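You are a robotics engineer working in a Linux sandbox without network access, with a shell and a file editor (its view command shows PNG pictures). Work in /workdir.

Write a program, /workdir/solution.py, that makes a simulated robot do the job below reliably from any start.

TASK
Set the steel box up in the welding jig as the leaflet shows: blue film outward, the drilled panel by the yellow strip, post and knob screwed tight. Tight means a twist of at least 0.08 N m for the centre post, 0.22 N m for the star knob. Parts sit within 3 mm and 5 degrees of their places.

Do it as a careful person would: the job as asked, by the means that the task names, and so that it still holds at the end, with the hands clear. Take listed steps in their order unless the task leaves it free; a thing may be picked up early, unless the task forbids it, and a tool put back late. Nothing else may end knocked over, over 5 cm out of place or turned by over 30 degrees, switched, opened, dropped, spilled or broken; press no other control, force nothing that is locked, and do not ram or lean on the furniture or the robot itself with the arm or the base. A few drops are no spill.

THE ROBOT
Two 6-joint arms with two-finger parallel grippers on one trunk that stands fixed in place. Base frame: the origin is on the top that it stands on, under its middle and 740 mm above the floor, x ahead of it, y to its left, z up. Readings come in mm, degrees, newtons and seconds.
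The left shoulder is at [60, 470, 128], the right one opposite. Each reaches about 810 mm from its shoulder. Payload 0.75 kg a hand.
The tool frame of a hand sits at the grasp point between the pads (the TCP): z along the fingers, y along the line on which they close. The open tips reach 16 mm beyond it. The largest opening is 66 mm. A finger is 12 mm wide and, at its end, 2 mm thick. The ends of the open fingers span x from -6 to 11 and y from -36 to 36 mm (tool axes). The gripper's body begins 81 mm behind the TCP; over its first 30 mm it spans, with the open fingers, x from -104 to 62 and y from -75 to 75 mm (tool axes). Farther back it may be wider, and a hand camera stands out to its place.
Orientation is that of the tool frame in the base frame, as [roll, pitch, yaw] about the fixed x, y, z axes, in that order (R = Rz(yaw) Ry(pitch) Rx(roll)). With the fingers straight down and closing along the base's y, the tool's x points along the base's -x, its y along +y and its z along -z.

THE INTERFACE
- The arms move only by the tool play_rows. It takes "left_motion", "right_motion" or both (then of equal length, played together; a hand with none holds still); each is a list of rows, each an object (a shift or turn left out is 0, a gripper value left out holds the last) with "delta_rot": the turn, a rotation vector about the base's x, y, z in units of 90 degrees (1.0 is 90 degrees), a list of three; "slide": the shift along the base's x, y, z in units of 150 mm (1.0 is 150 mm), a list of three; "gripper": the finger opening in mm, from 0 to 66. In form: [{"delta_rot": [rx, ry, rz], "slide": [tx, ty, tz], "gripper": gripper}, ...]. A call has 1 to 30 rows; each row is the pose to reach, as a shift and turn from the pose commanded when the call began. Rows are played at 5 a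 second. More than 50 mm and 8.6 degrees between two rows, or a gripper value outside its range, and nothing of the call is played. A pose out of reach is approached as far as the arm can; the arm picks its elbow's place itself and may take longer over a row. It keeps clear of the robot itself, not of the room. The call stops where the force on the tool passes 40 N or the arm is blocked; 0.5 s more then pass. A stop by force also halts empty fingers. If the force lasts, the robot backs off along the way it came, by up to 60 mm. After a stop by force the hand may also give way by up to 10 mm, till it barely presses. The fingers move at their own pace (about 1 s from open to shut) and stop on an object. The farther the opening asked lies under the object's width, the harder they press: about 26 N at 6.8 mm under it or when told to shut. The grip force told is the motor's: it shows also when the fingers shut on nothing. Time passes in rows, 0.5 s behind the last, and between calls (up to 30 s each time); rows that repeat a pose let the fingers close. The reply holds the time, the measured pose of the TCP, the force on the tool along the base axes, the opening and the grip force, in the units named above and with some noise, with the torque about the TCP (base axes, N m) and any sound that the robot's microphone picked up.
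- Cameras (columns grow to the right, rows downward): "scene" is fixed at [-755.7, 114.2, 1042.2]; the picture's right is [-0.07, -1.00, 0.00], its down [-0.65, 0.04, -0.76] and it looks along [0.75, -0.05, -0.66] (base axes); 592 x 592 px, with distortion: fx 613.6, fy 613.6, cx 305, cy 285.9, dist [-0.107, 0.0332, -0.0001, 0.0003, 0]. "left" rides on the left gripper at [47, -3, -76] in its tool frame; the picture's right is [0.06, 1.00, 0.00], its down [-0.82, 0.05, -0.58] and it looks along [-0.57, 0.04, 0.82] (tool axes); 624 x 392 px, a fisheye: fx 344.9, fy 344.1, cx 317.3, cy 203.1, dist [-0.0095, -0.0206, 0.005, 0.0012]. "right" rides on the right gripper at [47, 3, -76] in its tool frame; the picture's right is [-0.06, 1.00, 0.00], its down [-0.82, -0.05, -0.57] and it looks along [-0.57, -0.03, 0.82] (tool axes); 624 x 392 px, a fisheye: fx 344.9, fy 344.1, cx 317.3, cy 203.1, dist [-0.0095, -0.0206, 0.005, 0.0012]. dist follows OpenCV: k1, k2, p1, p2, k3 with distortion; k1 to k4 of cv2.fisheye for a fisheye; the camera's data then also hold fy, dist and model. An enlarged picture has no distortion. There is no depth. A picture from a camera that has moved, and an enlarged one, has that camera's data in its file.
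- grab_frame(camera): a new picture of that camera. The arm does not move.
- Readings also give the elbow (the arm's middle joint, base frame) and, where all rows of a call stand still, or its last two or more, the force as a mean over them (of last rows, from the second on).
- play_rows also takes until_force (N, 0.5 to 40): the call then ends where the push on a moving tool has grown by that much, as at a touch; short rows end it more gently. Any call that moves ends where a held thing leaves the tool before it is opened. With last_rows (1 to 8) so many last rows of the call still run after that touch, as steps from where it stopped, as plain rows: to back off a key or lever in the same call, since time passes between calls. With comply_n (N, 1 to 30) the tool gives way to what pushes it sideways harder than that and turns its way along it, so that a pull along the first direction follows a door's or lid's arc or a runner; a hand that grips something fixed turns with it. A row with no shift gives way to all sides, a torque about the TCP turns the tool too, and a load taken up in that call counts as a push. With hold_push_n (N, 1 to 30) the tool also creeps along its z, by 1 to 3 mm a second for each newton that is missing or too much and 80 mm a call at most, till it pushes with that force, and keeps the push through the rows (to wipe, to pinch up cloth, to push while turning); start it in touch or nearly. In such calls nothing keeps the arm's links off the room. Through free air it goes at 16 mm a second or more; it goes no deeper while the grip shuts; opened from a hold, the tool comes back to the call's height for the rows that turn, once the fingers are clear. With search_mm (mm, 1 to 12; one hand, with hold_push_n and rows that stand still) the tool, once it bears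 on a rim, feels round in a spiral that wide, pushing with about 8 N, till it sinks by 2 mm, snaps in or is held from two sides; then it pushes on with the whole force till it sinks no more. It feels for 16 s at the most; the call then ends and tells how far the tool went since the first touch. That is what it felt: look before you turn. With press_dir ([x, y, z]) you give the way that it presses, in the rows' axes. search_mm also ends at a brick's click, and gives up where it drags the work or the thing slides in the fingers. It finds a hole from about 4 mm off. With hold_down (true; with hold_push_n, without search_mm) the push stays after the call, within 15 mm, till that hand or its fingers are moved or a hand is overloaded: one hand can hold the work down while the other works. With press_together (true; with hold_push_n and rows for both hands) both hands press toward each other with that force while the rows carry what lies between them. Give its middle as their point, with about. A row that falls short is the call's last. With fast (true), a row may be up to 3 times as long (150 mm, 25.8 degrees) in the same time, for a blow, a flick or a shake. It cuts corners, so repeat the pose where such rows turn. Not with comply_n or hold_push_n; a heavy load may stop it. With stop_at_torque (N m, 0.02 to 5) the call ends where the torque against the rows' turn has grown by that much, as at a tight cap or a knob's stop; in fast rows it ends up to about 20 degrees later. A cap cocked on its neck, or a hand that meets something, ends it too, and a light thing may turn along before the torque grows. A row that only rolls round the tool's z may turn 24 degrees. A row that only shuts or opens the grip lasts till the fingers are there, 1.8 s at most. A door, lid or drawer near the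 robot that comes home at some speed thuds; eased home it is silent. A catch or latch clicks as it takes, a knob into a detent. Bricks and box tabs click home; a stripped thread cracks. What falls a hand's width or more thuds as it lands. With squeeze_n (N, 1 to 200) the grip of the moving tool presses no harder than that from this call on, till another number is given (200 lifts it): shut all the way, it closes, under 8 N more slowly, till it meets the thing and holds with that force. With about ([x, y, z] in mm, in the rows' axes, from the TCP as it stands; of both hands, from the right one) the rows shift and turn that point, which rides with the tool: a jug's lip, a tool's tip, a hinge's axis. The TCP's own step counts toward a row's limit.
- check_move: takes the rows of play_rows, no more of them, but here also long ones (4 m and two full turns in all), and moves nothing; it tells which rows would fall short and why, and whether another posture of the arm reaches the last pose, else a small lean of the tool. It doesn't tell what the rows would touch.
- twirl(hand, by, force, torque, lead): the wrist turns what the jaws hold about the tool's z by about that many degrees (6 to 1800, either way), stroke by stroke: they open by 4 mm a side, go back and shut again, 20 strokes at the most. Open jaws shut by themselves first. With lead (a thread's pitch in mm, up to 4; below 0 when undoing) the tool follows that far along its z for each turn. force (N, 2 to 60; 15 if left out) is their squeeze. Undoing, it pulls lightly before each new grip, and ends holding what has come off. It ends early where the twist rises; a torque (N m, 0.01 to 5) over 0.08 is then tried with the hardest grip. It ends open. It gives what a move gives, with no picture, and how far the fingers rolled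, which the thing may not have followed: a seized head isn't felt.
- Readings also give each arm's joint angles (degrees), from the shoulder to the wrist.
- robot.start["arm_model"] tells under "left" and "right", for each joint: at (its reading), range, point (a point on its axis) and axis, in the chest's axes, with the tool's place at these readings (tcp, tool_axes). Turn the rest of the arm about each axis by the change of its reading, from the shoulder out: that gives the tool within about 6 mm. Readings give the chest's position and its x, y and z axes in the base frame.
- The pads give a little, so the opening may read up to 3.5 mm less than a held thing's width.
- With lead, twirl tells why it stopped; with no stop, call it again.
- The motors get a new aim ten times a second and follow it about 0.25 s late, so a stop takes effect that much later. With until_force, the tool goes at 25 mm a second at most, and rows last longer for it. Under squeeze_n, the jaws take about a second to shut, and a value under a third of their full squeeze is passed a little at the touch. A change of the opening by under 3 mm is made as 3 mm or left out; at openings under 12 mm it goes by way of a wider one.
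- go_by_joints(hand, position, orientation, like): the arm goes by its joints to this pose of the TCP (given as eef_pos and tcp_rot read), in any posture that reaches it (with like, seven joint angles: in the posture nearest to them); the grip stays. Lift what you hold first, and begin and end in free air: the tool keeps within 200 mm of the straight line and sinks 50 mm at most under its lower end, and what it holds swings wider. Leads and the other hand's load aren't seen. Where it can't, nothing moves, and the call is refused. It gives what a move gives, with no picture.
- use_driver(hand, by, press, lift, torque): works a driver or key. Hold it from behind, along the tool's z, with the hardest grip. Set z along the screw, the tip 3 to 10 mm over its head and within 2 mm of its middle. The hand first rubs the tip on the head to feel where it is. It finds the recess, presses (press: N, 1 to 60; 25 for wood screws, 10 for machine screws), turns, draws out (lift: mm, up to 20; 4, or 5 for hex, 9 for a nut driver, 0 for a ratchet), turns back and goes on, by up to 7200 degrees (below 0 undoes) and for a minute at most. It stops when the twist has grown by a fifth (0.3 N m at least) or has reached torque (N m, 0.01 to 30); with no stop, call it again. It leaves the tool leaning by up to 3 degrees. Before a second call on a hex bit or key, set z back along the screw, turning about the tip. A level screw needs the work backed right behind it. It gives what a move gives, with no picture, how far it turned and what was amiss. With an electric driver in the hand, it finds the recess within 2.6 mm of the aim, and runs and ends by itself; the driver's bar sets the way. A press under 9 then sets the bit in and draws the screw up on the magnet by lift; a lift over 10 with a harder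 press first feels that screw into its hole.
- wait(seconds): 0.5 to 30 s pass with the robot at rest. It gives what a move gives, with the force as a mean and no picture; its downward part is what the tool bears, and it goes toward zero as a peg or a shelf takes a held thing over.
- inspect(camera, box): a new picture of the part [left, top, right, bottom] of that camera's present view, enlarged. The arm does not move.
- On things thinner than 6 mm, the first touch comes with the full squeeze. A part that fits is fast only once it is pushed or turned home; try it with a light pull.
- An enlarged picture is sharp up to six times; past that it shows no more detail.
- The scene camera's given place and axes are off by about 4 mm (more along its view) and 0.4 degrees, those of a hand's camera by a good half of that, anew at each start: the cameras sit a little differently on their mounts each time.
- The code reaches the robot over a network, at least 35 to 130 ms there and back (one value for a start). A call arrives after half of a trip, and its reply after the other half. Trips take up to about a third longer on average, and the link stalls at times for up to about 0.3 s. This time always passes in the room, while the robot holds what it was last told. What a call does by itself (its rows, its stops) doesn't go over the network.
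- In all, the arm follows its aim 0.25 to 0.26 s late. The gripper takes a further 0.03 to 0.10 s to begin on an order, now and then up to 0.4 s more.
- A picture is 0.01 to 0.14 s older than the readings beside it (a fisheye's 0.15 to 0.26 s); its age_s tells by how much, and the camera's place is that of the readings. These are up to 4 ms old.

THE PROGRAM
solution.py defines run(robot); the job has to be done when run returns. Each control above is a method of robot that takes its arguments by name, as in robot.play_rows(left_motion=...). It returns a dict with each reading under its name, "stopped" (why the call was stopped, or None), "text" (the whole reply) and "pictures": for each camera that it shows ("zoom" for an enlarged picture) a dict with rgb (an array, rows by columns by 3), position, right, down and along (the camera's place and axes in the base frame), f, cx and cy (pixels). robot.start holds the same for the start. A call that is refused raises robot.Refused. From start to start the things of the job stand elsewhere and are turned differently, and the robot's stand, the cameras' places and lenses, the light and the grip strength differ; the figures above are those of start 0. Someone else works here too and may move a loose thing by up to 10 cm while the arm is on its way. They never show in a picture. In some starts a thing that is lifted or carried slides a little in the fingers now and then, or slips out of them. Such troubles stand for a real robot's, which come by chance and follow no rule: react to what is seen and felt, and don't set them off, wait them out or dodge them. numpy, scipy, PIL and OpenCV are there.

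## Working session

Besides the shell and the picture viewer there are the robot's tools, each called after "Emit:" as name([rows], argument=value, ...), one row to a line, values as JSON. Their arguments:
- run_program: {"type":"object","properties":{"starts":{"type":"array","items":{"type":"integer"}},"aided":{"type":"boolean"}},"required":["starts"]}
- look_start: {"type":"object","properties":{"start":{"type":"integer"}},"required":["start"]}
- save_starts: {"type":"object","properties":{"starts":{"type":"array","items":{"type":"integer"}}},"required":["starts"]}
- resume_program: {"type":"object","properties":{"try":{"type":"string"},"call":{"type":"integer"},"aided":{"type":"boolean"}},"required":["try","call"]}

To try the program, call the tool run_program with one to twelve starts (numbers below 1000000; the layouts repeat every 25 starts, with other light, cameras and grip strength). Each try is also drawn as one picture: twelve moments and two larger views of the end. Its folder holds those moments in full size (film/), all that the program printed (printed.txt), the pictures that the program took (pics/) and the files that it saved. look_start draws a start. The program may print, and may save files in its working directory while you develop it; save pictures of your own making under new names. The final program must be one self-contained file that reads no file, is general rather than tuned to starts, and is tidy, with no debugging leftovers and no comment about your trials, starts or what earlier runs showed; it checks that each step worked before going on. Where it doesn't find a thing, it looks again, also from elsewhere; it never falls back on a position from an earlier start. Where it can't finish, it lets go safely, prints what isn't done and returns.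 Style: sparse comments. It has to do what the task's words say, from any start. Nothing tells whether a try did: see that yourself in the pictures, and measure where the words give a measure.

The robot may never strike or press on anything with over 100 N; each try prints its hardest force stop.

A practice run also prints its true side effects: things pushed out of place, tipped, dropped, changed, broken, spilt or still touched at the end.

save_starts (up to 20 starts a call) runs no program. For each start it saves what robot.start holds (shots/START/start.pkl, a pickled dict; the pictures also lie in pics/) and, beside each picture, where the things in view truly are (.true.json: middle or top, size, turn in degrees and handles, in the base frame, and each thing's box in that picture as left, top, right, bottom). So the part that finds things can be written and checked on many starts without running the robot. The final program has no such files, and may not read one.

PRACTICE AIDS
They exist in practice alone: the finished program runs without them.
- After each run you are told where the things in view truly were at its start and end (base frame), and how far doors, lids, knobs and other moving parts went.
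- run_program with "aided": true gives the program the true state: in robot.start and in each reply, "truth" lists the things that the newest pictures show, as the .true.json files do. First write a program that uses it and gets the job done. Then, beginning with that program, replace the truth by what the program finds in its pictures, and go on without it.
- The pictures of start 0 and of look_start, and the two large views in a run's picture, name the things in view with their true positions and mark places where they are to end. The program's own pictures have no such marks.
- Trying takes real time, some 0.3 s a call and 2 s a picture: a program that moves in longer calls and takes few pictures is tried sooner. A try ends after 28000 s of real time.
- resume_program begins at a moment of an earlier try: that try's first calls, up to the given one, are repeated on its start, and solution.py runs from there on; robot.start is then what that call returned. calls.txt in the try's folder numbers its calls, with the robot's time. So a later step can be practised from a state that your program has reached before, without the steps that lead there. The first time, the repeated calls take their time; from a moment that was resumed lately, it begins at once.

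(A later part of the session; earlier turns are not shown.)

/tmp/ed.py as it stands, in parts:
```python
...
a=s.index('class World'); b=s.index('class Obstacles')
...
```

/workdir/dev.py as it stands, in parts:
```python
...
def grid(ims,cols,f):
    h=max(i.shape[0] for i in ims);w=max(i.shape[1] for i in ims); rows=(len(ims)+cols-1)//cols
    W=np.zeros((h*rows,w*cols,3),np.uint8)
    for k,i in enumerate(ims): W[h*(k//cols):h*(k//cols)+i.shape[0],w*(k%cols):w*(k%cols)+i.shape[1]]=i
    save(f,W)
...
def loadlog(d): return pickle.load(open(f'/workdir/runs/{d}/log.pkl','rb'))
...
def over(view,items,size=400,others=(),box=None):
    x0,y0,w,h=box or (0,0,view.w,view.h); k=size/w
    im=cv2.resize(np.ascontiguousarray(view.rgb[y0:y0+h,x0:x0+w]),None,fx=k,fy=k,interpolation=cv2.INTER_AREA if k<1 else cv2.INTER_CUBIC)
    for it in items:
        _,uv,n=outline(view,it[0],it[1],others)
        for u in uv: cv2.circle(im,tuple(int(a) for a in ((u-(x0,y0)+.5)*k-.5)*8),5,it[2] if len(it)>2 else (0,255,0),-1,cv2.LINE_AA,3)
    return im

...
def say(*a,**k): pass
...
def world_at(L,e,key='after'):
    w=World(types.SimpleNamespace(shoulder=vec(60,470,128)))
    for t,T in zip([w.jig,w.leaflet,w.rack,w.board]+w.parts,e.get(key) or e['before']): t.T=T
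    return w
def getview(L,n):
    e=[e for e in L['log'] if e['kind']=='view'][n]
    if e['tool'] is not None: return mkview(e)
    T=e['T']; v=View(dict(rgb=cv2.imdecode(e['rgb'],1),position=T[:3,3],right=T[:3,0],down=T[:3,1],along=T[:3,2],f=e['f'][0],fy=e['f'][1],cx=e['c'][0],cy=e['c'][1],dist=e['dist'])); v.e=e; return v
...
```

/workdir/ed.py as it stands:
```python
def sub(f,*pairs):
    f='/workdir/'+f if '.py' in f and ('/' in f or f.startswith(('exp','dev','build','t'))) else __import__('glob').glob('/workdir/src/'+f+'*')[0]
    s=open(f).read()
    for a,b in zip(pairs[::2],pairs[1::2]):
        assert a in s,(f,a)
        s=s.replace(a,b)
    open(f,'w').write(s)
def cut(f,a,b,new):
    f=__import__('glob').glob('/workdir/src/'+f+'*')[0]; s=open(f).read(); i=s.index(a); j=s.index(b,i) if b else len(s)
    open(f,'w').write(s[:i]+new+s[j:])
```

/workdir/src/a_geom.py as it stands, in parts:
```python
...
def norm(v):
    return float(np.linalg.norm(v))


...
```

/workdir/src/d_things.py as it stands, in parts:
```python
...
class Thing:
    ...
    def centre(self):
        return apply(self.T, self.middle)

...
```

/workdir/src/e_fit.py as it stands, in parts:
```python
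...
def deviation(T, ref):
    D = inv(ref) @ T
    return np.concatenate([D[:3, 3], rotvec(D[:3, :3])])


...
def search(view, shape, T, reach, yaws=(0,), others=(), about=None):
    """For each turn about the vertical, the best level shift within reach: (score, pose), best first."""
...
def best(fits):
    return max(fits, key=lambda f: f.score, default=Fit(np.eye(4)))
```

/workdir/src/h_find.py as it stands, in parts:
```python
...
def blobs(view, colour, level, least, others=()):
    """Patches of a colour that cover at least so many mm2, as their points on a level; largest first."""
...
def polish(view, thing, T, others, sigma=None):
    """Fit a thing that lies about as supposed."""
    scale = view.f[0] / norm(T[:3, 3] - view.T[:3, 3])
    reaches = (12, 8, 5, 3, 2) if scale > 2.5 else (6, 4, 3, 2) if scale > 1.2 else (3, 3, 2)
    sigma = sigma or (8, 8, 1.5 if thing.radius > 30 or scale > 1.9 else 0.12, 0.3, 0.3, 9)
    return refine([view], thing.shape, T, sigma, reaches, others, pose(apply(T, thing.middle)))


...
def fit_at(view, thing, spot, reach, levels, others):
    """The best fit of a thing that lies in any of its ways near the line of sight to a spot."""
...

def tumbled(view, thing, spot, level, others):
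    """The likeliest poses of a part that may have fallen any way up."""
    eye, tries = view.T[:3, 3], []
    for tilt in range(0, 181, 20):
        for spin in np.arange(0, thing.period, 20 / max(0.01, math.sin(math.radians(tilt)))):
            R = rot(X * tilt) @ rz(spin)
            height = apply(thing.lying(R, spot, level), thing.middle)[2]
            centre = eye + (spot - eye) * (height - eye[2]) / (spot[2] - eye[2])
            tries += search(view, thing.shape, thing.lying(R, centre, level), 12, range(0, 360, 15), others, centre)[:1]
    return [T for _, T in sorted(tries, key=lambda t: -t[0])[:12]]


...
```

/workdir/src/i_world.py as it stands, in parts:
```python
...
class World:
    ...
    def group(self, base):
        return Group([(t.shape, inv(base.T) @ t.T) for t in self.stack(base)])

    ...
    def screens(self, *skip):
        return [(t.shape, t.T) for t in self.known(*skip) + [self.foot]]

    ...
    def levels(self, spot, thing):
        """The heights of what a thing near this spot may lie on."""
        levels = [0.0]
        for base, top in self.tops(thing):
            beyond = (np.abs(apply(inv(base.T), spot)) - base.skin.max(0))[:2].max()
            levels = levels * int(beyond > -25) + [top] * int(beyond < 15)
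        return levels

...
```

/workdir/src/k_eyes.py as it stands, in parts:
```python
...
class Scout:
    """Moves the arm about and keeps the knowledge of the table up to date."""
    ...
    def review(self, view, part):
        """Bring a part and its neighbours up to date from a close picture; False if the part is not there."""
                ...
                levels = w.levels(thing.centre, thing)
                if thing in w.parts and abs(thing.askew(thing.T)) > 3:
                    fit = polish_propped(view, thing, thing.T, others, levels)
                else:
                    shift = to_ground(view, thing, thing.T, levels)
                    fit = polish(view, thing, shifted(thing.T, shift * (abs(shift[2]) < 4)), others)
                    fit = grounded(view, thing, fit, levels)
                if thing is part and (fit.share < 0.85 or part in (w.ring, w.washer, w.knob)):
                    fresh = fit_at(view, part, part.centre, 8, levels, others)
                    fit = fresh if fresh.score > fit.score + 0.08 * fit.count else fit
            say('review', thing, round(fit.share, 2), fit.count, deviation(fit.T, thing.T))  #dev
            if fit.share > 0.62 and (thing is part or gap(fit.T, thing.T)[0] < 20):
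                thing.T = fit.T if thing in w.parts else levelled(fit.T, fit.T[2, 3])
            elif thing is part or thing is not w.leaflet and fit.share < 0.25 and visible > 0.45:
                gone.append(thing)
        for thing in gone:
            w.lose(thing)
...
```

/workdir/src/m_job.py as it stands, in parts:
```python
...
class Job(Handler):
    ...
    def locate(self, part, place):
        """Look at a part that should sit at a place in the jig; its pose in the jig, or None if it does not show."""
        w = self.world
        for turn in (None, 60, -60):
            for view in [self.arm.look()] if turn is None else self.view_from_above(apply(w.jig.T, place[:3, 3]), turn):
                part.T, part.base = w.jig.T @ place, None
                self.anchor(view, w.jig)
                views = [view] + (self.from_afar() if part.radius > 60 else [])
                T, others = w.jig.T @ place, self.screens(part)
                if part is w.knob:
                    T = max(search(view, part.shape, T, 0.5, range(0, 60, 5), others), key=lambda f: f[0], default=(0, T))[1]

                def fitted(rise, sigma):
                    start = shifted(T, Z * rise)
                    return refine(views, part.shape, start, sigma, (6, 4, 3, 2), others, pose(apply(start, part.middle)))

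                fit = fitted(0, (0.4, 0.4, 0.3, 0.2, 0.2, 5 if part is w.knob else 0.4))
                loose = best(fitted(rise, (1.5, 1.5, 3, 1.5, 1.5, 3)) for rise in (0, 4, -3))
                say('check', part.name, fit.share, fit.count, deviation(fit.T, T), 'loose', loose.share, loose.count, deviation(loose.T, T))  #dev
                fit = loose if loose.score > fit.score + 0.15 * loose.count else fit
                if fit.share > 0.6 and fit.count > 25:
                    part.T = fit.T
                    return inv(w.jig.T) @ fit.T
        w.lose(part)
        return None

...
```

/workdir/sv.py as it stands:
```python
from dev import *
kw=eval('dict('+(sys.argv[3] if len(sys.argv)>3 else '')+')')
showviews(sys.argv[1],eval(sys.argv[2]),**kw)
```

View /tmp/a.png

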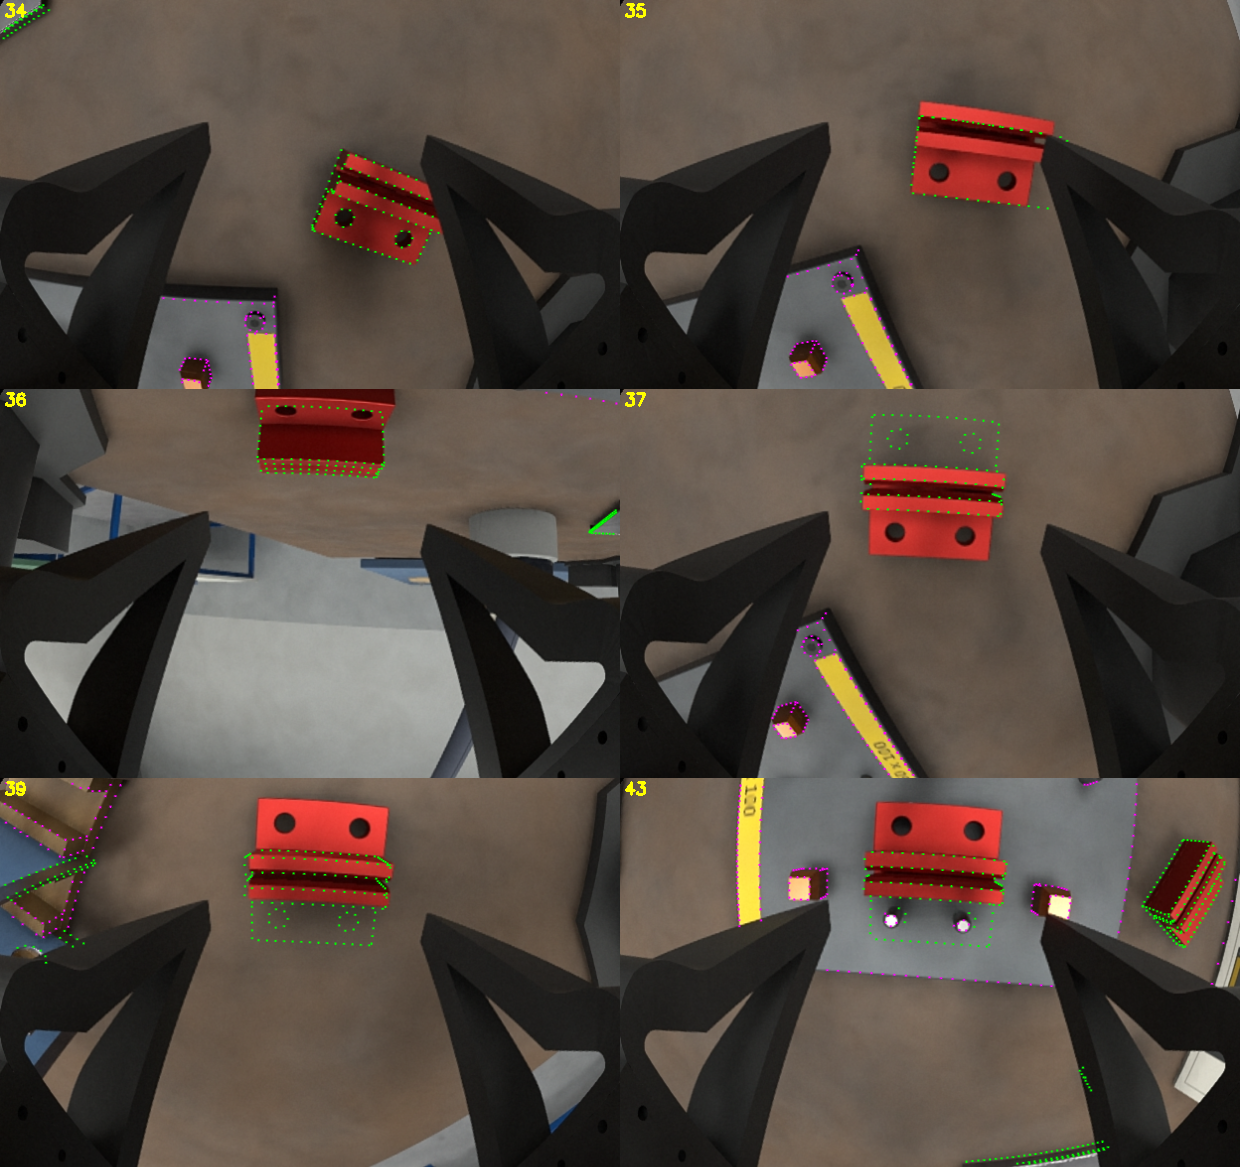

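```bash
cd /workdir; cat > t54.py <<'E'
import glob,re,collections,numpy as np
S=collections.defaultdict(list)
for f in glob.glob('runs/03[2-5]_start*/say.txt'):
    last=None
    for l in open(f):
        m=re.match(r'\d+ v(\d+) (review|check|in hand) ([a-z ]+?)(\(.*?\))? ([\d.]+) (\d+) ',l)
        if ' plan ' in l: last=re.search(r'plan ([a-z ]+)\(',l).group(1); first=True
        if m:
            k=m.group(2)
            if k=='review':
                if not first: k='neigh'
                first=False
            S[(m.group(3),k)].append((float(m.group(5)),int(m.group(6)),f[5:-8],int(m.group(1))))
for k in sorted(S):
    v=sorted(S[k]); s=np.array([x[0] for x in v])
    print(k,len(v),np.percentile(s,[2,5,10,50]).round(2), [(a,b,c[2:].replace('_start','_'),d) for a,b,c,d in v if a>0.55][:7] if 'block' in k[0] else '')
E
python3 t54.py
cat > t55.py <<'E'
from dev import *
L=loadlog('035_start44'); ims=[]
for n in (35,):
    v=getview(L,n); w=world_at(L,v.e,'before')
    part=min(w.blocks,key=lambda b:norm(b.centre[:2]-(83,238))); print(part.centre)
    oth=w.screens(part); lv=w.levels(part.centre,part)
    f=polish(v,part,part.T,oth); print(f.share,f.count,f.score,deviation(f.T,part.T))
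    g=fit_at(v,part,part.centre,8,lv,oth); print(g.share,g.count,g.score)
    ims+=[over(v,[(part.shape,part.T),(part.shape,f.T,(0,0,255))],620)]
grid(ims,2,'/tmp/a.png')
E
python3 t55.py
```

```text
('centre post', 'check') 64 [0.54 0.6  0.62 0.78] 
('centre post', 'in hand') 103 [0.55 0.58 0.64 0.78] 
('centre post', 'review') 30 [0.82 0.84 0.85 0.91] 
('cover', 'check') 28 [0.68 0.69 0.71 0.8 ] 
('cover', 'in hand') 139 [0.75 0.76 0.79 0.89] 
('cover', 'neigh') 19 [0.66 0.68 0.69 0.81] 
('cover', 'review') 30 [0.75 0.76 0.79 0.86] 
('drilled panel', 'check') 29 [0.89 0.9  0.92 0.96] 
('drilled panel', 'in hand') 91 [0.75 0.8  0.85 0.91] 
('drilled panel', 'review') 30 [0.76 0.81 0.83 0.92] 
('leaflet', 'neigh') 14 [0.02 0.04 0.11 0.96] 
('long panel', 'check') 29 [0.7  0.73 0.76 0.85] 
('long panel', 'in hand') 88 [0.56 0.75 0.75 0.83] 
('long panel', 'review') 29 [0.75 0.76 0.78 0.92] 
('peg board', 'neigh') 157 [0.67 0.72 0.87 0.98] 
('purge ring', 'check') 30 [0.85 0.86 0.87 0.92] 
('purge ring', 'in hand') 90 [0.73 0.73 0.75 0.81] 
('purge ring', 'neigh') 10 [0.53 0.59 0.69 0.77] 
('purge ring', 'review') 34 [0.   0.52 0.8  0.88] 
('short panel', 'check') 57 [0.78 0.84 0.85 0.94] 
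('short panel', 'in hand') 216 [0.74 0.77 0.8  0.88] 
('short panel', 'review') 59 [0.71 0.78 0.8  0.91] 
('slotted block', 'check') 119 [0.86 0.87 0.89 0.94] [(0.71, 148, '5_44', 43), (0.85, 215, '3_17', 41), (0.86, 183, '3_8', 36), (0.87, 150, '4_25', 33), (0.87, 157, '4_41', 44), (0.87, 185, '5_34', 47), (0.87, 200, '3_12', 55)]
('slotted block', 'in hand') 400 [0.3  0.76 0.84 0.93] [(0.58, 137, '5_44', 38), (0.61, 147, '5_44', 40), (0.61, 148, '5_44', 41), (0.63, 121, '5_44', 42), (0.7, 124, '4_26', 44), (0.72, 161, '4_26', 43), (0.72, 163, '4_26', 42)]
('slotted block', 'neigh') 68 [0.7  0.77 0.8  0.88] [(0.68, 80, '4_41', 35), (0.69, 176, '5_31', 29), (0.71, 173, '5_33', 30), (0.76, 271, '3_19', 30), (0.78, 173, '4_12', 38), (0.78, 189, '4_26', 41), (0.8, 171, '4_41', 28)]
('slotted block', 'review') 174 [0.66 0.83 0.87 0.94] [(0.64, 144, '5_44', 37), (0.69, 195, '5_33', 29), (0.7, 190, '5_44', 39), (0.71, 129, '5_44', 36), (0.79, 241, '3_15', 29), (0.82, 214, '3_17', 34), (0.84, 229, '3_12', 51)]
('star knob', 'check') 52 [0.74 0.78 0.79 0.83] 
('star knob', 'in hand') 110 [0.66 0.69 0.71 0.79] 
('star knob', 'neigh') 26 [0.12 0.28 0.48 0.77] 
('star knob', 'review') 64 [0.62 0.66 0.75 0.85] 
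('washer', 'check') 30 [0.5  0.53 0.62 0.84] 
('washer', 'in hand') 86 [0.73 0.74 0.76 0.84] 
('washer', 'neigh') 23 [0.46 0.71 0.74 0.8 ] 
('washer', 'review') 41 [0.   0.08 0.67 0.76] 
[ 83.04 237.89  13.  ]
0.16810344827586207 39 -154.0 [ 3.16 -2.24 -0.33 -0.02 -0.01 -3.83]
0.9166666666666666 99 89.99999999999999
```

View /tmp/a.png

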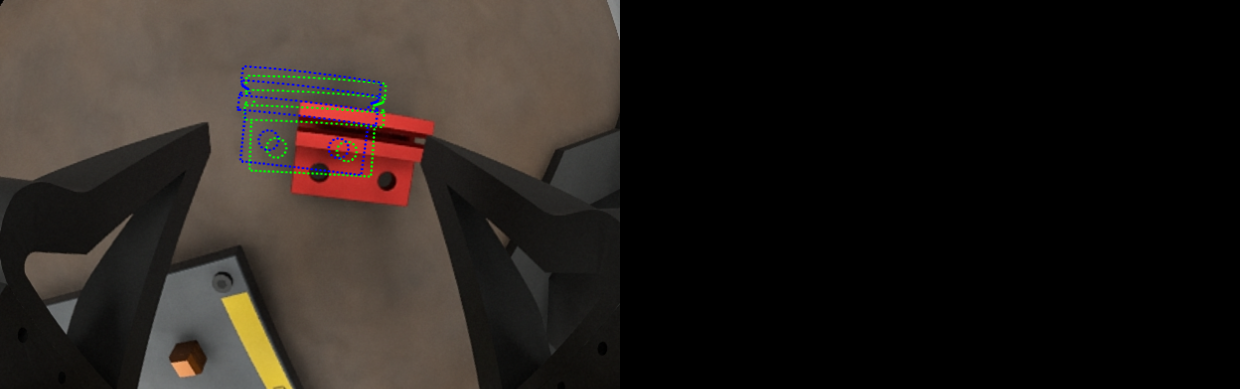

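```bash
cd /workdir; cat > /tmp/e.py <<'E'
from ed import *
sub('h_find','''def tumbled(view''','''def fit_anew(view, thing, levels, others):
    """The best fit of a thing where it is supposed to be, or at a patch of its colour beside that place."""
    spots = [P.mean(0) for _, P in blobs(view, thing.colour, thing.centre[2], 0.3 * thing.radius ** 2, others)]
    beside = [spot for spot in spots if 5 < norm(spot - thing.centre) < 2 * thing.radius][:1]
    return best([fit_at(view, thing, thing.centre, 8, levels, others)]
                + [fit_at(view, thing, spot, 0.3 * thing.radius, levels, others) for spot in beside])


def tumbled(view''')
sub('k_eyes','fresh = fit_at(view, part, part.centre, 8, levels, others)','fresh = fit_anew(view, part, levels, others)')
sub('m_job','''                if fit.share > 0.6 and fit.count > 25:''','''                # A block the wrong way round still matches along its slot.
                if fit.share > (0.78 if part in w.blocks else 0.6) and fit.count > 25:''')
E
python3 /tmp/e.py 2>&1 || PYTHONPATH=. python3 /tmp/e.py
cat > t55.py <<'E'
from dev import *
import time
L=loadlog('035_start44'); ims=[]
for n,c in ((35,(83,238)),(36,(84,261)),(37,(63,253)),(39,(328,516))):
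    v=getview(L,n); w=world_at(L,v.e,'before')
    part=min(w.blocks,key=lambda b:norm(b.centre[:2]-c))
    s=Scout.__new__(Scout); s.world=w; s.held=None; s.take_stock=lambda v:None
    t=time.time(); ok=s.review(v,part); print(n,ok,part.centre,time.time()-t)
    ims+=[over(v,[(part.shape,part.T)],620)]
grid(ims,2,'/tmp/a.png')
E
python3 t55.py
```

```text
Traceback (most recent call last):
  File "/tmp/e.py", line 2, in <module>
    sub('h_find','''def tumbled(view''','''def fit_anew(view, thing, levels, others):
    ^^^
NameError: name 'sub' is not defined. Did you mean: 'sum'?
35 True [ 84.34 261.42  21.59] 12.590960502624512
36 True [ 63.06 252.89  13.41] 13.868953943252563
37 True [ 63.26 253.77  12.7 ] 11.424350261688232
39 True [326.87 515.23  13.58] 12.443339824676514Traceback (most recent call last):
  File "/tmp/e.py", line 2, in <module>
    sub('h_find','''def tumbled(view''','''def fit_anew(view, thing, levels, others):
    ^^^
NameError: name 'sub' is not defined. Did you mean: 'sum'?
```

View /tmp/a.png

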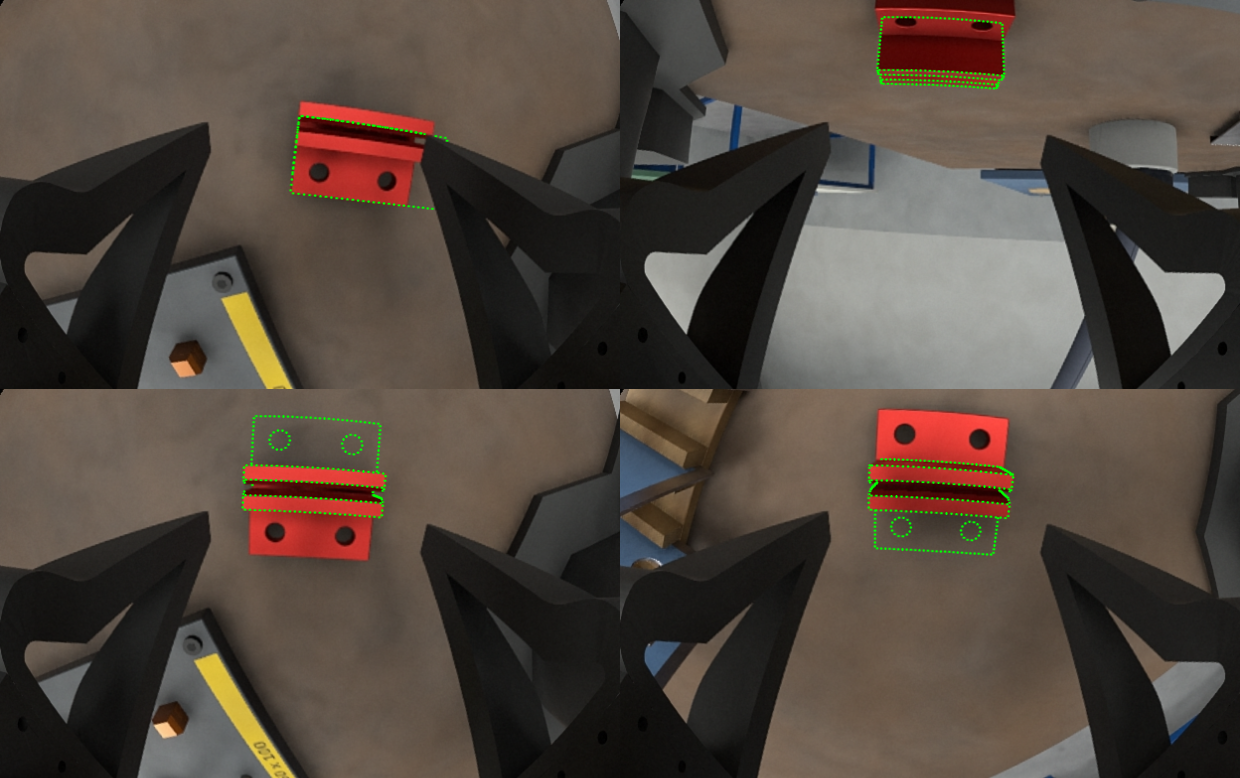

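```bash
cd /workdir; python3 - < /tmp/e.py; python3 t55.py
```

```text
35 True [ 85.15 261.49  12.62] 14.56810474395752
36 True [ 84.94 260.95  13.34] 15.564184188842773
37 True [ 84.93 261.68  12.6 ] 12.260239362716675
39 True [327.02 492.04  13.4 ] 12.981050491333008
```

View /tmp/a.png

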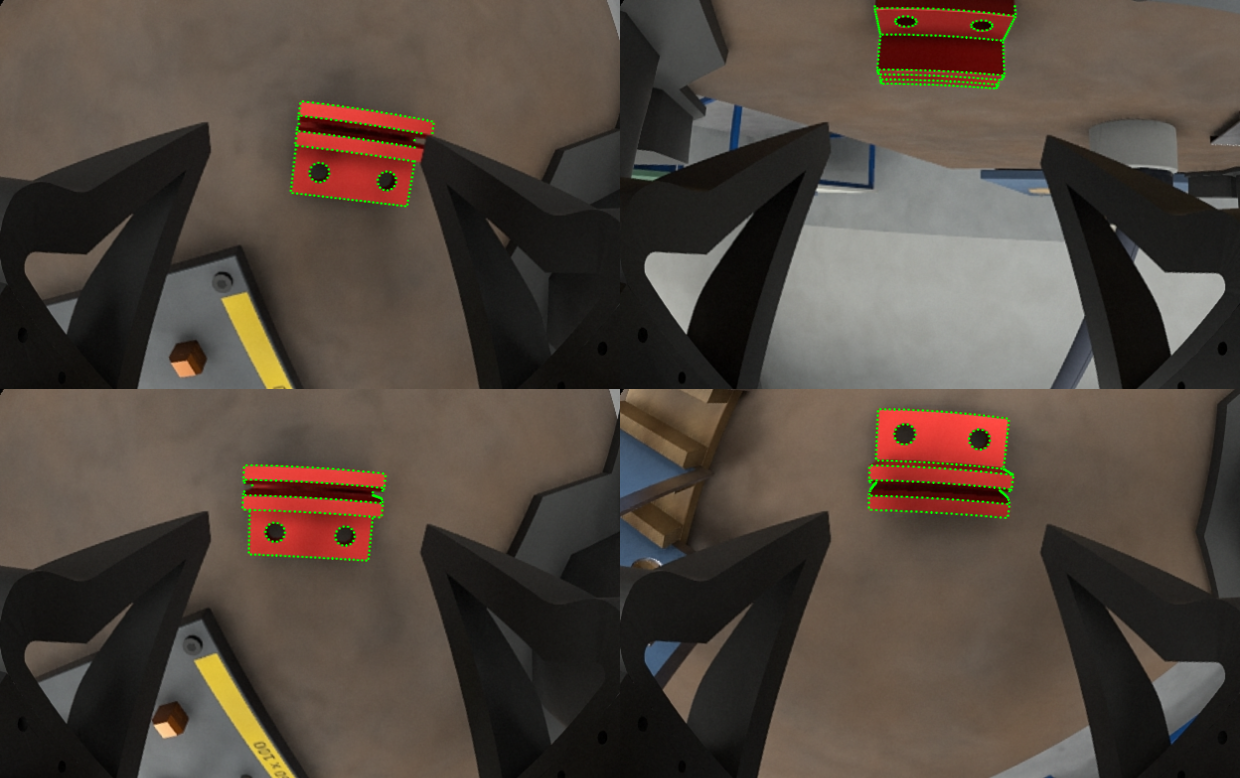

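```bash
cd /workdir; grep -n -A45 "plan short panel" runs/035_start29/say.txt | sed -n 1,100p | cut -c1-170; cat src/z_dev.py | sed -n 1,77p | cut -c1-220
```

```text
288:566 v70 plan short panel(415,431,44.9 t0 y166) cost 1.2 width 2 opening 18 lean 0  [-6.4 17.8 99.6 -2.0 63.0 9.0]
289-566 v70 go 1
290-570 v71 rack 0.72 482 [-0.0 -0.2 -0.2 0.2 0.1 0.0]
291-570 v71 review short panel(415,430,44.8 t0 y166) 0.88 64 [0.2 0.0 -0.0 -0.0 -0.0 0.2]
292-570 v71 review peg board(603,425,4.9 t0 y72) 1.00 89 [-0.3 -0.4 -0.2 0.0 -0.0 0.2]
293-574 v71 creep 0.24 1.07 [-1.3 -0.7 -0.8 -0.3 -1.3 -0.1]
294-575 v71 creep 0.28 1.36 [0.5 -0.6 0.2 -0.1 -0.3 -0.5]
295-575 v71 at grip [0.5 -0.6 0.2 -0.1 -0.3 -0.5]
296-576 v71 gripped 1.30 [0.1 -0.3 0.3 -0.1 -0.2 -0.5]
297-578 v71 lifted [0.0 0.3 -0.5 0.1 0.1 -0.3] 1.30
298-578 v71 go 2
299-583 v72 anchor 0.90 1361 [0.6 -0.1 0.1 -0.1 0.0 -0.1]
300-583 v73 afar 0.85 1836 [4.5 2.2 -5.3 0.1 0.1 0.0]
301-583 v73 in hand short panel 0.88 263 [0.3 -0.4 3.8 -0.5 0.0 0.3]
302-594 v74 anchor 0.83 999 [0.5 -0.1 0.0 -0.1 0.0 -0.1]
303-594 v75 afar 0.87 1504 [4.7 2.2 -5.3 0.2 0.1 -0.0]
304-594 v75 in hand short panel 0.93 259 [-0.0 -0.0 0.2 0.1 0.0 -0.0]
305-594 v75 at gate 23 0 0 [-0.1 -0.4 -0.6 0.6 -0.4 0.3]
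306-596 v75 creep 0.71 1.15 [-1.6 1.4 -1.6 0.5 -0.9 -0.2]
307-598 v75 creep -1.15 1.36 [0.5 -0.1 1.6 0.6 -0.5 -0.5]
308-599 v75 creep 0.80 2.27 [-0.5 0.2 -1.5 0.4 -0.9 -0.5]
309-599 v76 anchor 0.85 755 [0.3 0.1 0.5 -0.2 -0.0 0.0]
310-599 v77 afar 0.80 1178 [4.7 2.1 -5.5 0.3 0.2 0.0]
311-599 v77 in hand short panel 0.90 187 [0.1 -0.1 0.3 -0.1 0.0 -0.0]
312-599 v77 landed 0.50 [0.6 -0.0 -0.2 -1.0 0.3 0.3]
313-   TRUTH short side panel [369.0 305.0 56.0] y135 t0
314-604 v78 anchor 0.85 1135 [0.5 0.3 0.6 -0.1 0.0 -0.1]
315-604 v79 afar 0.80 1580 [4.7 2.0 -5.9 0.2 0.1 0.0]
316-604 v79 check short panel 0.93 279 [0.3 0.3 -0.1 -0.2 -0.1 0.4] loose 0.93 274 [0.4 0.0 -0.1 -0.4 -0.2 0.4]
317-604 v79 MOUNTED short panel
318:604 v79 plan short panel(426,475,44.8 t0 y166) cost 1.0 width 2 opening 18 lean 0  [0.7 19.5 97.3 -2.0 63.8 16.0]
319-604 v79 go 1
320-610 v80 rack 0.75 468 [-0.0 0.2 -0.2 -0.1 0.0 -0.0]
321-610 v80 review short panel(426,475,44.6 t0 y166) 0.93 68 [-0.2 -0.0 -0.0 0.1 -0.0 0.1]
322-610 v80 review peg board(603,425,4.7 t0 y73) 1.00 89 [-0.1 -0.1 -0.2 -0.0 0.0 -0.1]
323-614 v80 creep 0.74 1.62 [-1.4 0.0 -1.3 -0.1 -1.0 -0.2]
324-615 v80 creep 1.18 0.85 [0.6 -0.2 -0.8 -0.1 -0.2 -0.4]
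325-616 v80 at grip [-0.0 -0.4 -0.6 -0.2 -0.0 -0.0]
326-618 v80 gripped 1.30 [0.7 -0.1 -0.7 -0.1 -0.2 -0.2]
327-619 v80 lifted [0.6 -0.1 0.1 -0.0 -0.2 -0.4] 1.30
328-619 v80 go 3
329-624 v81 anchor 0.92 1196 [-0.2 0.5 0.1 -0.1 0.0 0.1]
330-624 v82 afar 0.84 2026 [6.3 2.3 -6.4 0.2 0.0 -0.2]
331-624 v82 in hand short panel 0.88 198 [0.6 -0.1 -1.0 0.5 -0.1 0.0]
332-632 v83 anchor 0.90 903 [-0.3 0.5 0.2 -0.0 0.2 0.0]
333-632 v84 afar 0.82 1864 [4.4 1.2 -4.5 0.1 -0.1 -0.1]
334-632 v84 in hand short panel 0.85 146 [0.4 0.1 0.6 0.1 -0.2 -0.1]
335-632 v84 at gate 23 0 0 [0.3 0.0 0.3 -0.2 0.4 -0.0]
336-635 v84 creep 0.21 0.50 [0.0 0.5 -0.9 -0.9 -0.2 -0.2]
337-636 v84 creep 0.40 1.25 [0.5 0.0 -0.6 -0.3 0.2 -0.2]
338-638 v84 creep 4.26 8.09 [0.4 0.3 -4.2 -0.3 0.2 -0.3]
339-638 v85 anchor 0.87 750 [-0.6 0.8 -0.1 -0.1 0.0 -0.1]
340-638 v86 afar 0.84 1885 [5.9 1.6 -5.2 0.3 -0.0 -0.0]
341-638 v86 in hand short panel 0.92 97 [-0.7 -0.1 0.6 -0.0 0.1 0.0]
342-638 v86 landed 8.30 [-0.3 0.9 7.8 -0.6 -0.1 0.4]
343-638 v86 TROUBLE the short panel does not go home
344-640 v86 recover 1.30 True
345-643 v87 in hand short panel 0.80 49 [0.0 -0.0 -0.0 -0.0 0.0 0.1]
346-643 v87 go 1
347-645 v88 anchor 0.89 1133 [-0.4 0.5 -0.0 -0.1 0.0 0.1]
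348-645 v89 afar 0.82 1992 [6.2 2.2 -6.0 0.3 0.0 -0.1]
349-645 v89 in hand short panel 0.85 191 [0.3 -0.0 -1.1 -0.0 0.2 0.1]
350-653 v90 anchor 0.88 894 [-0.7 0.9 -0.0 -0.1 0.1 -0.0]
351-653 v91 afar 0.84 1921 [6.1 1.6 -5.4 0.2 -0.1 -0.0]
352-653 v91 in hand short panel 0.87 143 [-0.2 0.0 0.8 0.0 -0.1 0.0]
353-660 v91 at gate 23 0 0 [0.5 -0.1 -0.7 -0.5 0.4 -0.1]
354-661 v91 creep 0.54 0.86 [0.1 0.1 -1.2 -1.3 -0.1 -0.3]
355-662 v91 creep 1.29 0.86 [0.2 0.0 -0.9 -0.7 0.3 -0.3]
356-664 v91 creep 3.57 6.20 [-0.4 0.8 -3.3 -0.8 0.4 -0.3]
357-665 v91 creep 2.49 5.05 [0.0 0.4 -2.3 -1.3 -0.0 -0.5]
358-666 v91 creep 1.49 2.82 [0.1 0.3 -1.5 -1.5 -0.2 -0.6]
359-   TRUTH long side panel [350.0 215.0 56.0] y47 t0
360-666 v92 anchor 0.84 673 [-0.3 1.0 0.0 -0.1 0.1 -0.0]
361-666 v93 afar 0.83 1892 [5.8 1.4 -5.5 0.3 -0.1 -0.1]
362-666 v93 in hand short panel 0.93 83 [-0.7 0.1 0.0 -0.1 -1.8 -1.0]
363-666 v93 landed 0.50 [-3.0 -0.3 0.3 -1.0 0.7 1.6]


import pickle, time, traceback, sys
LOG = []
np.set_printoptions(precision=2, suppress=True, linewidth=200)
_look, _note = Arm.look, Arm.note
TAG = ['']; NOW = [0.0]; CELL = [None]; CALLS = [0]; TRUTH = []
_out = open('say.txt', 'w')
def _fmt(a):
    if isinstance(a, Thing): return a.name + ('(lost)' if a.T is None else '(%.0f,%.0f,%.1f t%.0f y%.0f)' % (*a.centre, angle(a.T[:3, 2], Z), heading(a.T[:3, 0])))
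    if isinstance(a, np.ndarray): return '[' + ' '.join('%.1f' % v for v in a.ravel()) + ']'
    if isinstance(a, tuple): return ' '.join(map(_fmt, a))
    if isinstance(a, float): return '%.2f' % a
    return str(a)
def say(*a, loud=False):
    s = '%.0f v%d ' % (NOW[0], sum(e['kind'] == 'view' for e in LOG) - 1) + _fmt(a)
    _out.write(s + '\n'); _out.flush()
    if loud: print(s)
    c = CELL[0]
    if c is not None:
        for e in LOG[::-1]:
            if e['kind'] == 'view':
                if c.held and e.get('tool') is not None and gap(e['tool'], c.arm.T)[0] < 0.5: c.held.T = c.arm.T @ inv(c.G)
                if abs(e['t'] - NOW[0]) < 0.01 or 'after' not in e: e['after'] = [None if t.T is None else t.T.copy() for t in allthings(c.world)]
                break
def allthings(w): return [w.jig, w.leaflet, w.rack, w.board] + w.parts
def keep(v, tag=None, arm=None):
    c = CELL[0]
    LOG.append(dict(kind='view', tag=tag or TAG[0], rgb=cv2.imencode('.png', v.rgb)[1], T=v.T, f=v.f, c=v.c, dist=v.dist, fisheye=v.fisheye, q=getattr(v, 'q', None), tool=getattr(v, 'tool', None),
                    given=getattr(v, 'given', None), opening=arm and arm.opening, t=NOW[0], load=arm and arm.load, G=c and c.G, held=c and c.held and c.world.parts.index(c.held),
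                    before=c and [None if t.T is None else t.T.copy() for t in allthings(c.world)]))
def _look2(self, *a, **k):
    v = _look(self, *a, **k); keep(v, None, self)
    return v
def _note2(self, r):
    _note(self, r); NOW[0] = r['t']
    if self.side == 'left':
        LOG.append(dict(kind='move', tag=TAG[0], t=r['t'], q=self.q, goal=getattr(self, 'goal', None), way=getattr(self, 'way', None), bias=getattr(self, 'bias', None), load=self.load,
                        T=self.T, F=r.get('left_mean force', r['left_force']), M=r['left_moment'], opening=self.opening, grip=r['left_grip_force'], stopped=r['stopped'], text=r['text']))
        if r['stopped'] or 'out of reach' in r['text'] or 'sound' in r['text'].lower(): say('REPLY', r['stopped'], ' | '.join(l for l in r['text'].splitlines() if not l.startswith(('left', 'right', 'chest', 't:')))[:400]
_send = Arm.send
def _send2(self, *a, **k):
    r = _send(self, *a, **k)
    if self.side == 'left' and LOG[-1]['kind'] == 'move': LOG[-1]['aim'] = self.aim; LOG[-1]['rows'] = len(a[0])
    return r
Arm.look, Arm.note, Arm.send = _look2, _note2, _send2
_init = Scout.__init__
def _init2(self, robot):
    _init(self, robot); CELL[0] = self
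Scout.__init__ = _init2
def dump(**k):
    c = CELL[0]
    pickle.dump(dict(log=LOG, x=c.arm.model.x, mount=c.arm.model.mount, jig=c.world.jig.T, end=[t.T for t in allthings(c.world)], **k), open('log.pkl', 'wb'))
SEEN = []
def _watch(r):
    c = CELL[0]
    for t in r.get('truth', []):
        p = vec(*t['centre']); key = t['name']
        if c and c.held and norm(p - apply(c.arm.T @ inv(c.G), c.held.middle)) < 30 and key.split()[-1] == c.held.name.split()[-1]:
            if TAG[0] != 'screw': TRUTH.append('held %s %s y%.0f t%.0f' % (key, _fmt(p), t['yaw'], t['tilt']))
            continue
        same = [s for s in SEEN if s[0] == key]
        if not any(norm(s[1] - p) < 1.5 and abs(wrap(s[2] - t['yaw'])) < 2 and abs(s[3] - t['tilt']) < 2 for s in same):
            SEEN[:] = [s for s in SEEN if not (s[0] == key and norm(s[1] - p) < 15)] + [(key, p, t['yaw'], t['tilt'])]
            if TAG[0] not in ('calib', ''): _out.write('   TRUTH %s %s y%.0f t%.0f\n' % (key, _fmt(p), t['yaw'], t['tilt']))
    return r
class Spy:
    def __init__(s, robot): s.r = robot
    def __getattr__(s, k):
        a = getattr(s.r, k)
        return (lambda **kw: _watch(a(**kw))) if k in ('grab_frame', 'inspect') else a
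_run = run
def run(robot):
    _watch(robot.start); t0 = time.time(); _run(Spy(robot)); print('real %.0f s, sim %.0f s' % (time.time() - t0, NOW[0]))
def truth(c, part):
    r = c.robot.r.grab_frame(camera='left') if 'truth' in c.robot.start else {}
    return str([(t['centre'], t['yaw'], t['tilt']) for t in r.get('truth', []) if t['name'].split()[-1] == part.name.split()[-1]])
```

```bash
cd /workdir; sed -n 364,420p runs/035_start29/say.txt | cut -c1-170; grep -n "TRUTH.*panel" runs/035_start29/say.txt; ls runs/035_start29; python3 sv.py 035_start29 "[85,86,92,93]" "size=620,cols=2"
```

```text
   TRUTH short side panel [263.0 196.0 56.0] y-43 t0
671 v94 anchor 0.84 1018 [-0.1 0.6 0.1 -0.2 0.1 0.1]
671 v95 afar 0.84 1912 [5.5 1.7 -5.5 0.3 -0.1 -0.2]
671 v95 check short panel 0.89 195 [0.1 -0.1 -0.3 0.2 -0.2 1.4] loose 0.89 193 [-0.8 0.1 -0.3 0.4 -0.3 1.5]
671 v95 MOUNTED short panel
671 v95 plan cover(245,-115,12.8 t0 y154) cost 3.2 width 24 opening 40 lean 14  [-70.8 59.9 41.2 -6.4 64.8 -161.9]
671 v95 go 1
678 v96 review cover(245,-115,12.8 t0 y154) 0.90 215 [1.8 -2.1 0.9 0.1 0.1 0.0]
682 v96 creep 0.88 1.39 [-0.1 1.0 -1.6 0.9 -0.6 -0.3]
684 v96 creep -1.02 1.06 [-0.0 -0.8 0.8 0.5 -0.8 -0.2]
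690 v96 at grip [-0.1 -1.2 1.3 0.5 -0.6 0.3]
691 v96 gripped 23.70 [0.3 -1.7 0.9 0.4 -0.7 0.2]
693 v96 lifted [0.4 -1.4 2.0 -0.4 -0.2 -0.2] 23.70
693 v96 go 2
704 v97 anchor 0.00 0 [0.0 -0.0 0.0 0.0 0.0 0.0]
704 v97 in hand cover 0.83 175 [0.1 -0.1 0.1 0.6 -0.1 0.1]
710 v98 anchor 0.00 0 [0.0 -0.0 0.0 0.0 0.0 0.0]
710 v98 in hand cover 0.84 178 [0.1 0.0 0.1 0.0 0.1 -0.1]
710 v98 at gate 42 0 0 [-0.3 0.2 -0.3 -0.1 -0.0 -0.1]
712 v98 creep -0.39 0.81 [1.0 -1.0 0.4 0.2 0.1 -0.3]
715 v99 anchor 0.62 75 [-0.3 -0.0 0.0 0.0 -0.0 0.1]
715 v99 in hand cover 0.91 181 [-0.2 0.1 -0.1 -0.2 -0.2 0.1]
718 v99 at gate 8 0 0 [0.0 -0.1 -0.3 -0.1 -0.3 -0.2]
719 v99 creep 0.28 2.94 [0.4 0.1 -0.4 0.0 -0.3 -0.2]
720 v99 creep 0.39 1.95 [-0.0 0.5 -0.1 -0.1 -0.4 -0.1]
720 v100 anchor 0.94 186 [0.5 0.3 -0.2 -0.2 0.0 -0.1]
720 v100 in hand cover 0.91 156 [0.1 -0.2 0.1 0.3 -0.1 -0.2]
720 v100 landed -0.90 [-0.6 0.6 -0.6 -0.6 -0.0 0.5]
   TRUTH top cover [316.0 251.0 98.0] y-135 t0
725 v101 anchor 0.95 411 [0.4 0.1 0.4 -0.1 0.1 0.0]
725 v102 afar 0.82 1173 [4.0 1.5 -4.8 0.1 0.0 -0.1]
725 v102 check cover 0.80 553 [-0.7 1.0 -0.3 -0.1 0.1 0.3] loose 0.81 558 [-0.6 1.0 -0.4 -0.1 0.2 0.3]
725 v102 MOUNTED cover
725 v102 plan washer(709,306,4.4 t0 y-0) cost 4.7 width 30 opening 46 lean 30  [-14.1 63.6 39.9 -2.4 46.9 2.4]
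725 v102 go 1
733 v103 review washer(709,306,4.4 t0 y-0) 0.94 145 [0.4 1.8 0.2 0.0 0.0 -0.0]
741 v103 creep -0.41 2.91 [2.5 -0.4 1.6 0.4 0.8 -0.0]
742 v103 creep -0.60 -0.01 [0.4 -1.2 1.0 0.7 2.5 -0.3]
746 v103 at grip [0.2 -0.6 -0.5 -0.1 0.3 -0.1]
748 v103 gripped 28.10 [0.3 -0.3 -0.6 0.0 0.3 -0.0]
749 v103 lifted [1.1 0.8 1.0 0.3 -0.1 -0.1] 28.10
749 v103 go 1
753 v104 anchor 0.89 339 [-0.6 0.4 -0.4 -0.0 -0.0 -0.0]
753 v104 in hand washer 0.76 97 [0.1 0.2 0.0 0.7 0.3 -0.4]
760 v105 anchor 0.88 279 [-0.6 0.7 -0.5 0.1 -0.1 -0.1]
760 v105 in hand washer 0.83 106 [0.1 -0.0 -0.1 0.2 0.0 -0.1]
763 v105 at gate 20 0 0 [-0.2 -0.1 -0.2 -0.4 -0.2 -0.1]
764 v105 creep 4.66 9.71 [-0.8 1.5 -4.7 0.2 0.1 0.3]
766 v106 anchor 0.89 286 [-0.7 0.8 -0.5 0.1 -0.0 -0.1]
766 v106 in hand washer 0.83 104 [-0.5 -0.4 0.2 -1.3 2.1 0.8]
770 v106 at gate 20 0 0 [0.2 0.3 -0.4 -0.2 0.2 0.0]
771 v106 creep 0.51 1.76 [0.1 0.2 -0.6 -0.0 0.3 -0.3]
772 v106 creep -0.65 -0.39 [0.1 0.1 -0.4 -0.5 -0.8 -1.0]
773 v106 creep 1.61 5.99 [0.2 0.9 -2.0 0.2 0.2 -0.2]
773 v106 landed 1.00 [0.2 -0.9 1.0 -0.0 -0.3 0.2]
   TRUTH thrust washer [315.0 250.0 118.0] y-73 t0
778 v107 anchor 0.87 273 [-0.4 0.9 -0.4 -0.1 -0.0 -0.1]
253:   TRUTH drilled side panel [279.0 287.0 56.0] y-135 t0
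283:   TRUTH long side panel [351.0 215.0 56.0] y45 t0
313:   TRUTH short side panel [369.0 305.0 56.0] y135 t0
359:   TRUTH long side panel [350.0 215.0 56.0] y47 t0
364:   TRUTH short side panel [263.0 196.0 56.0] y-43 t0
calls.txt
film
film.png
log.pkl
pics
printed.txt
say.txt
solution.py
```

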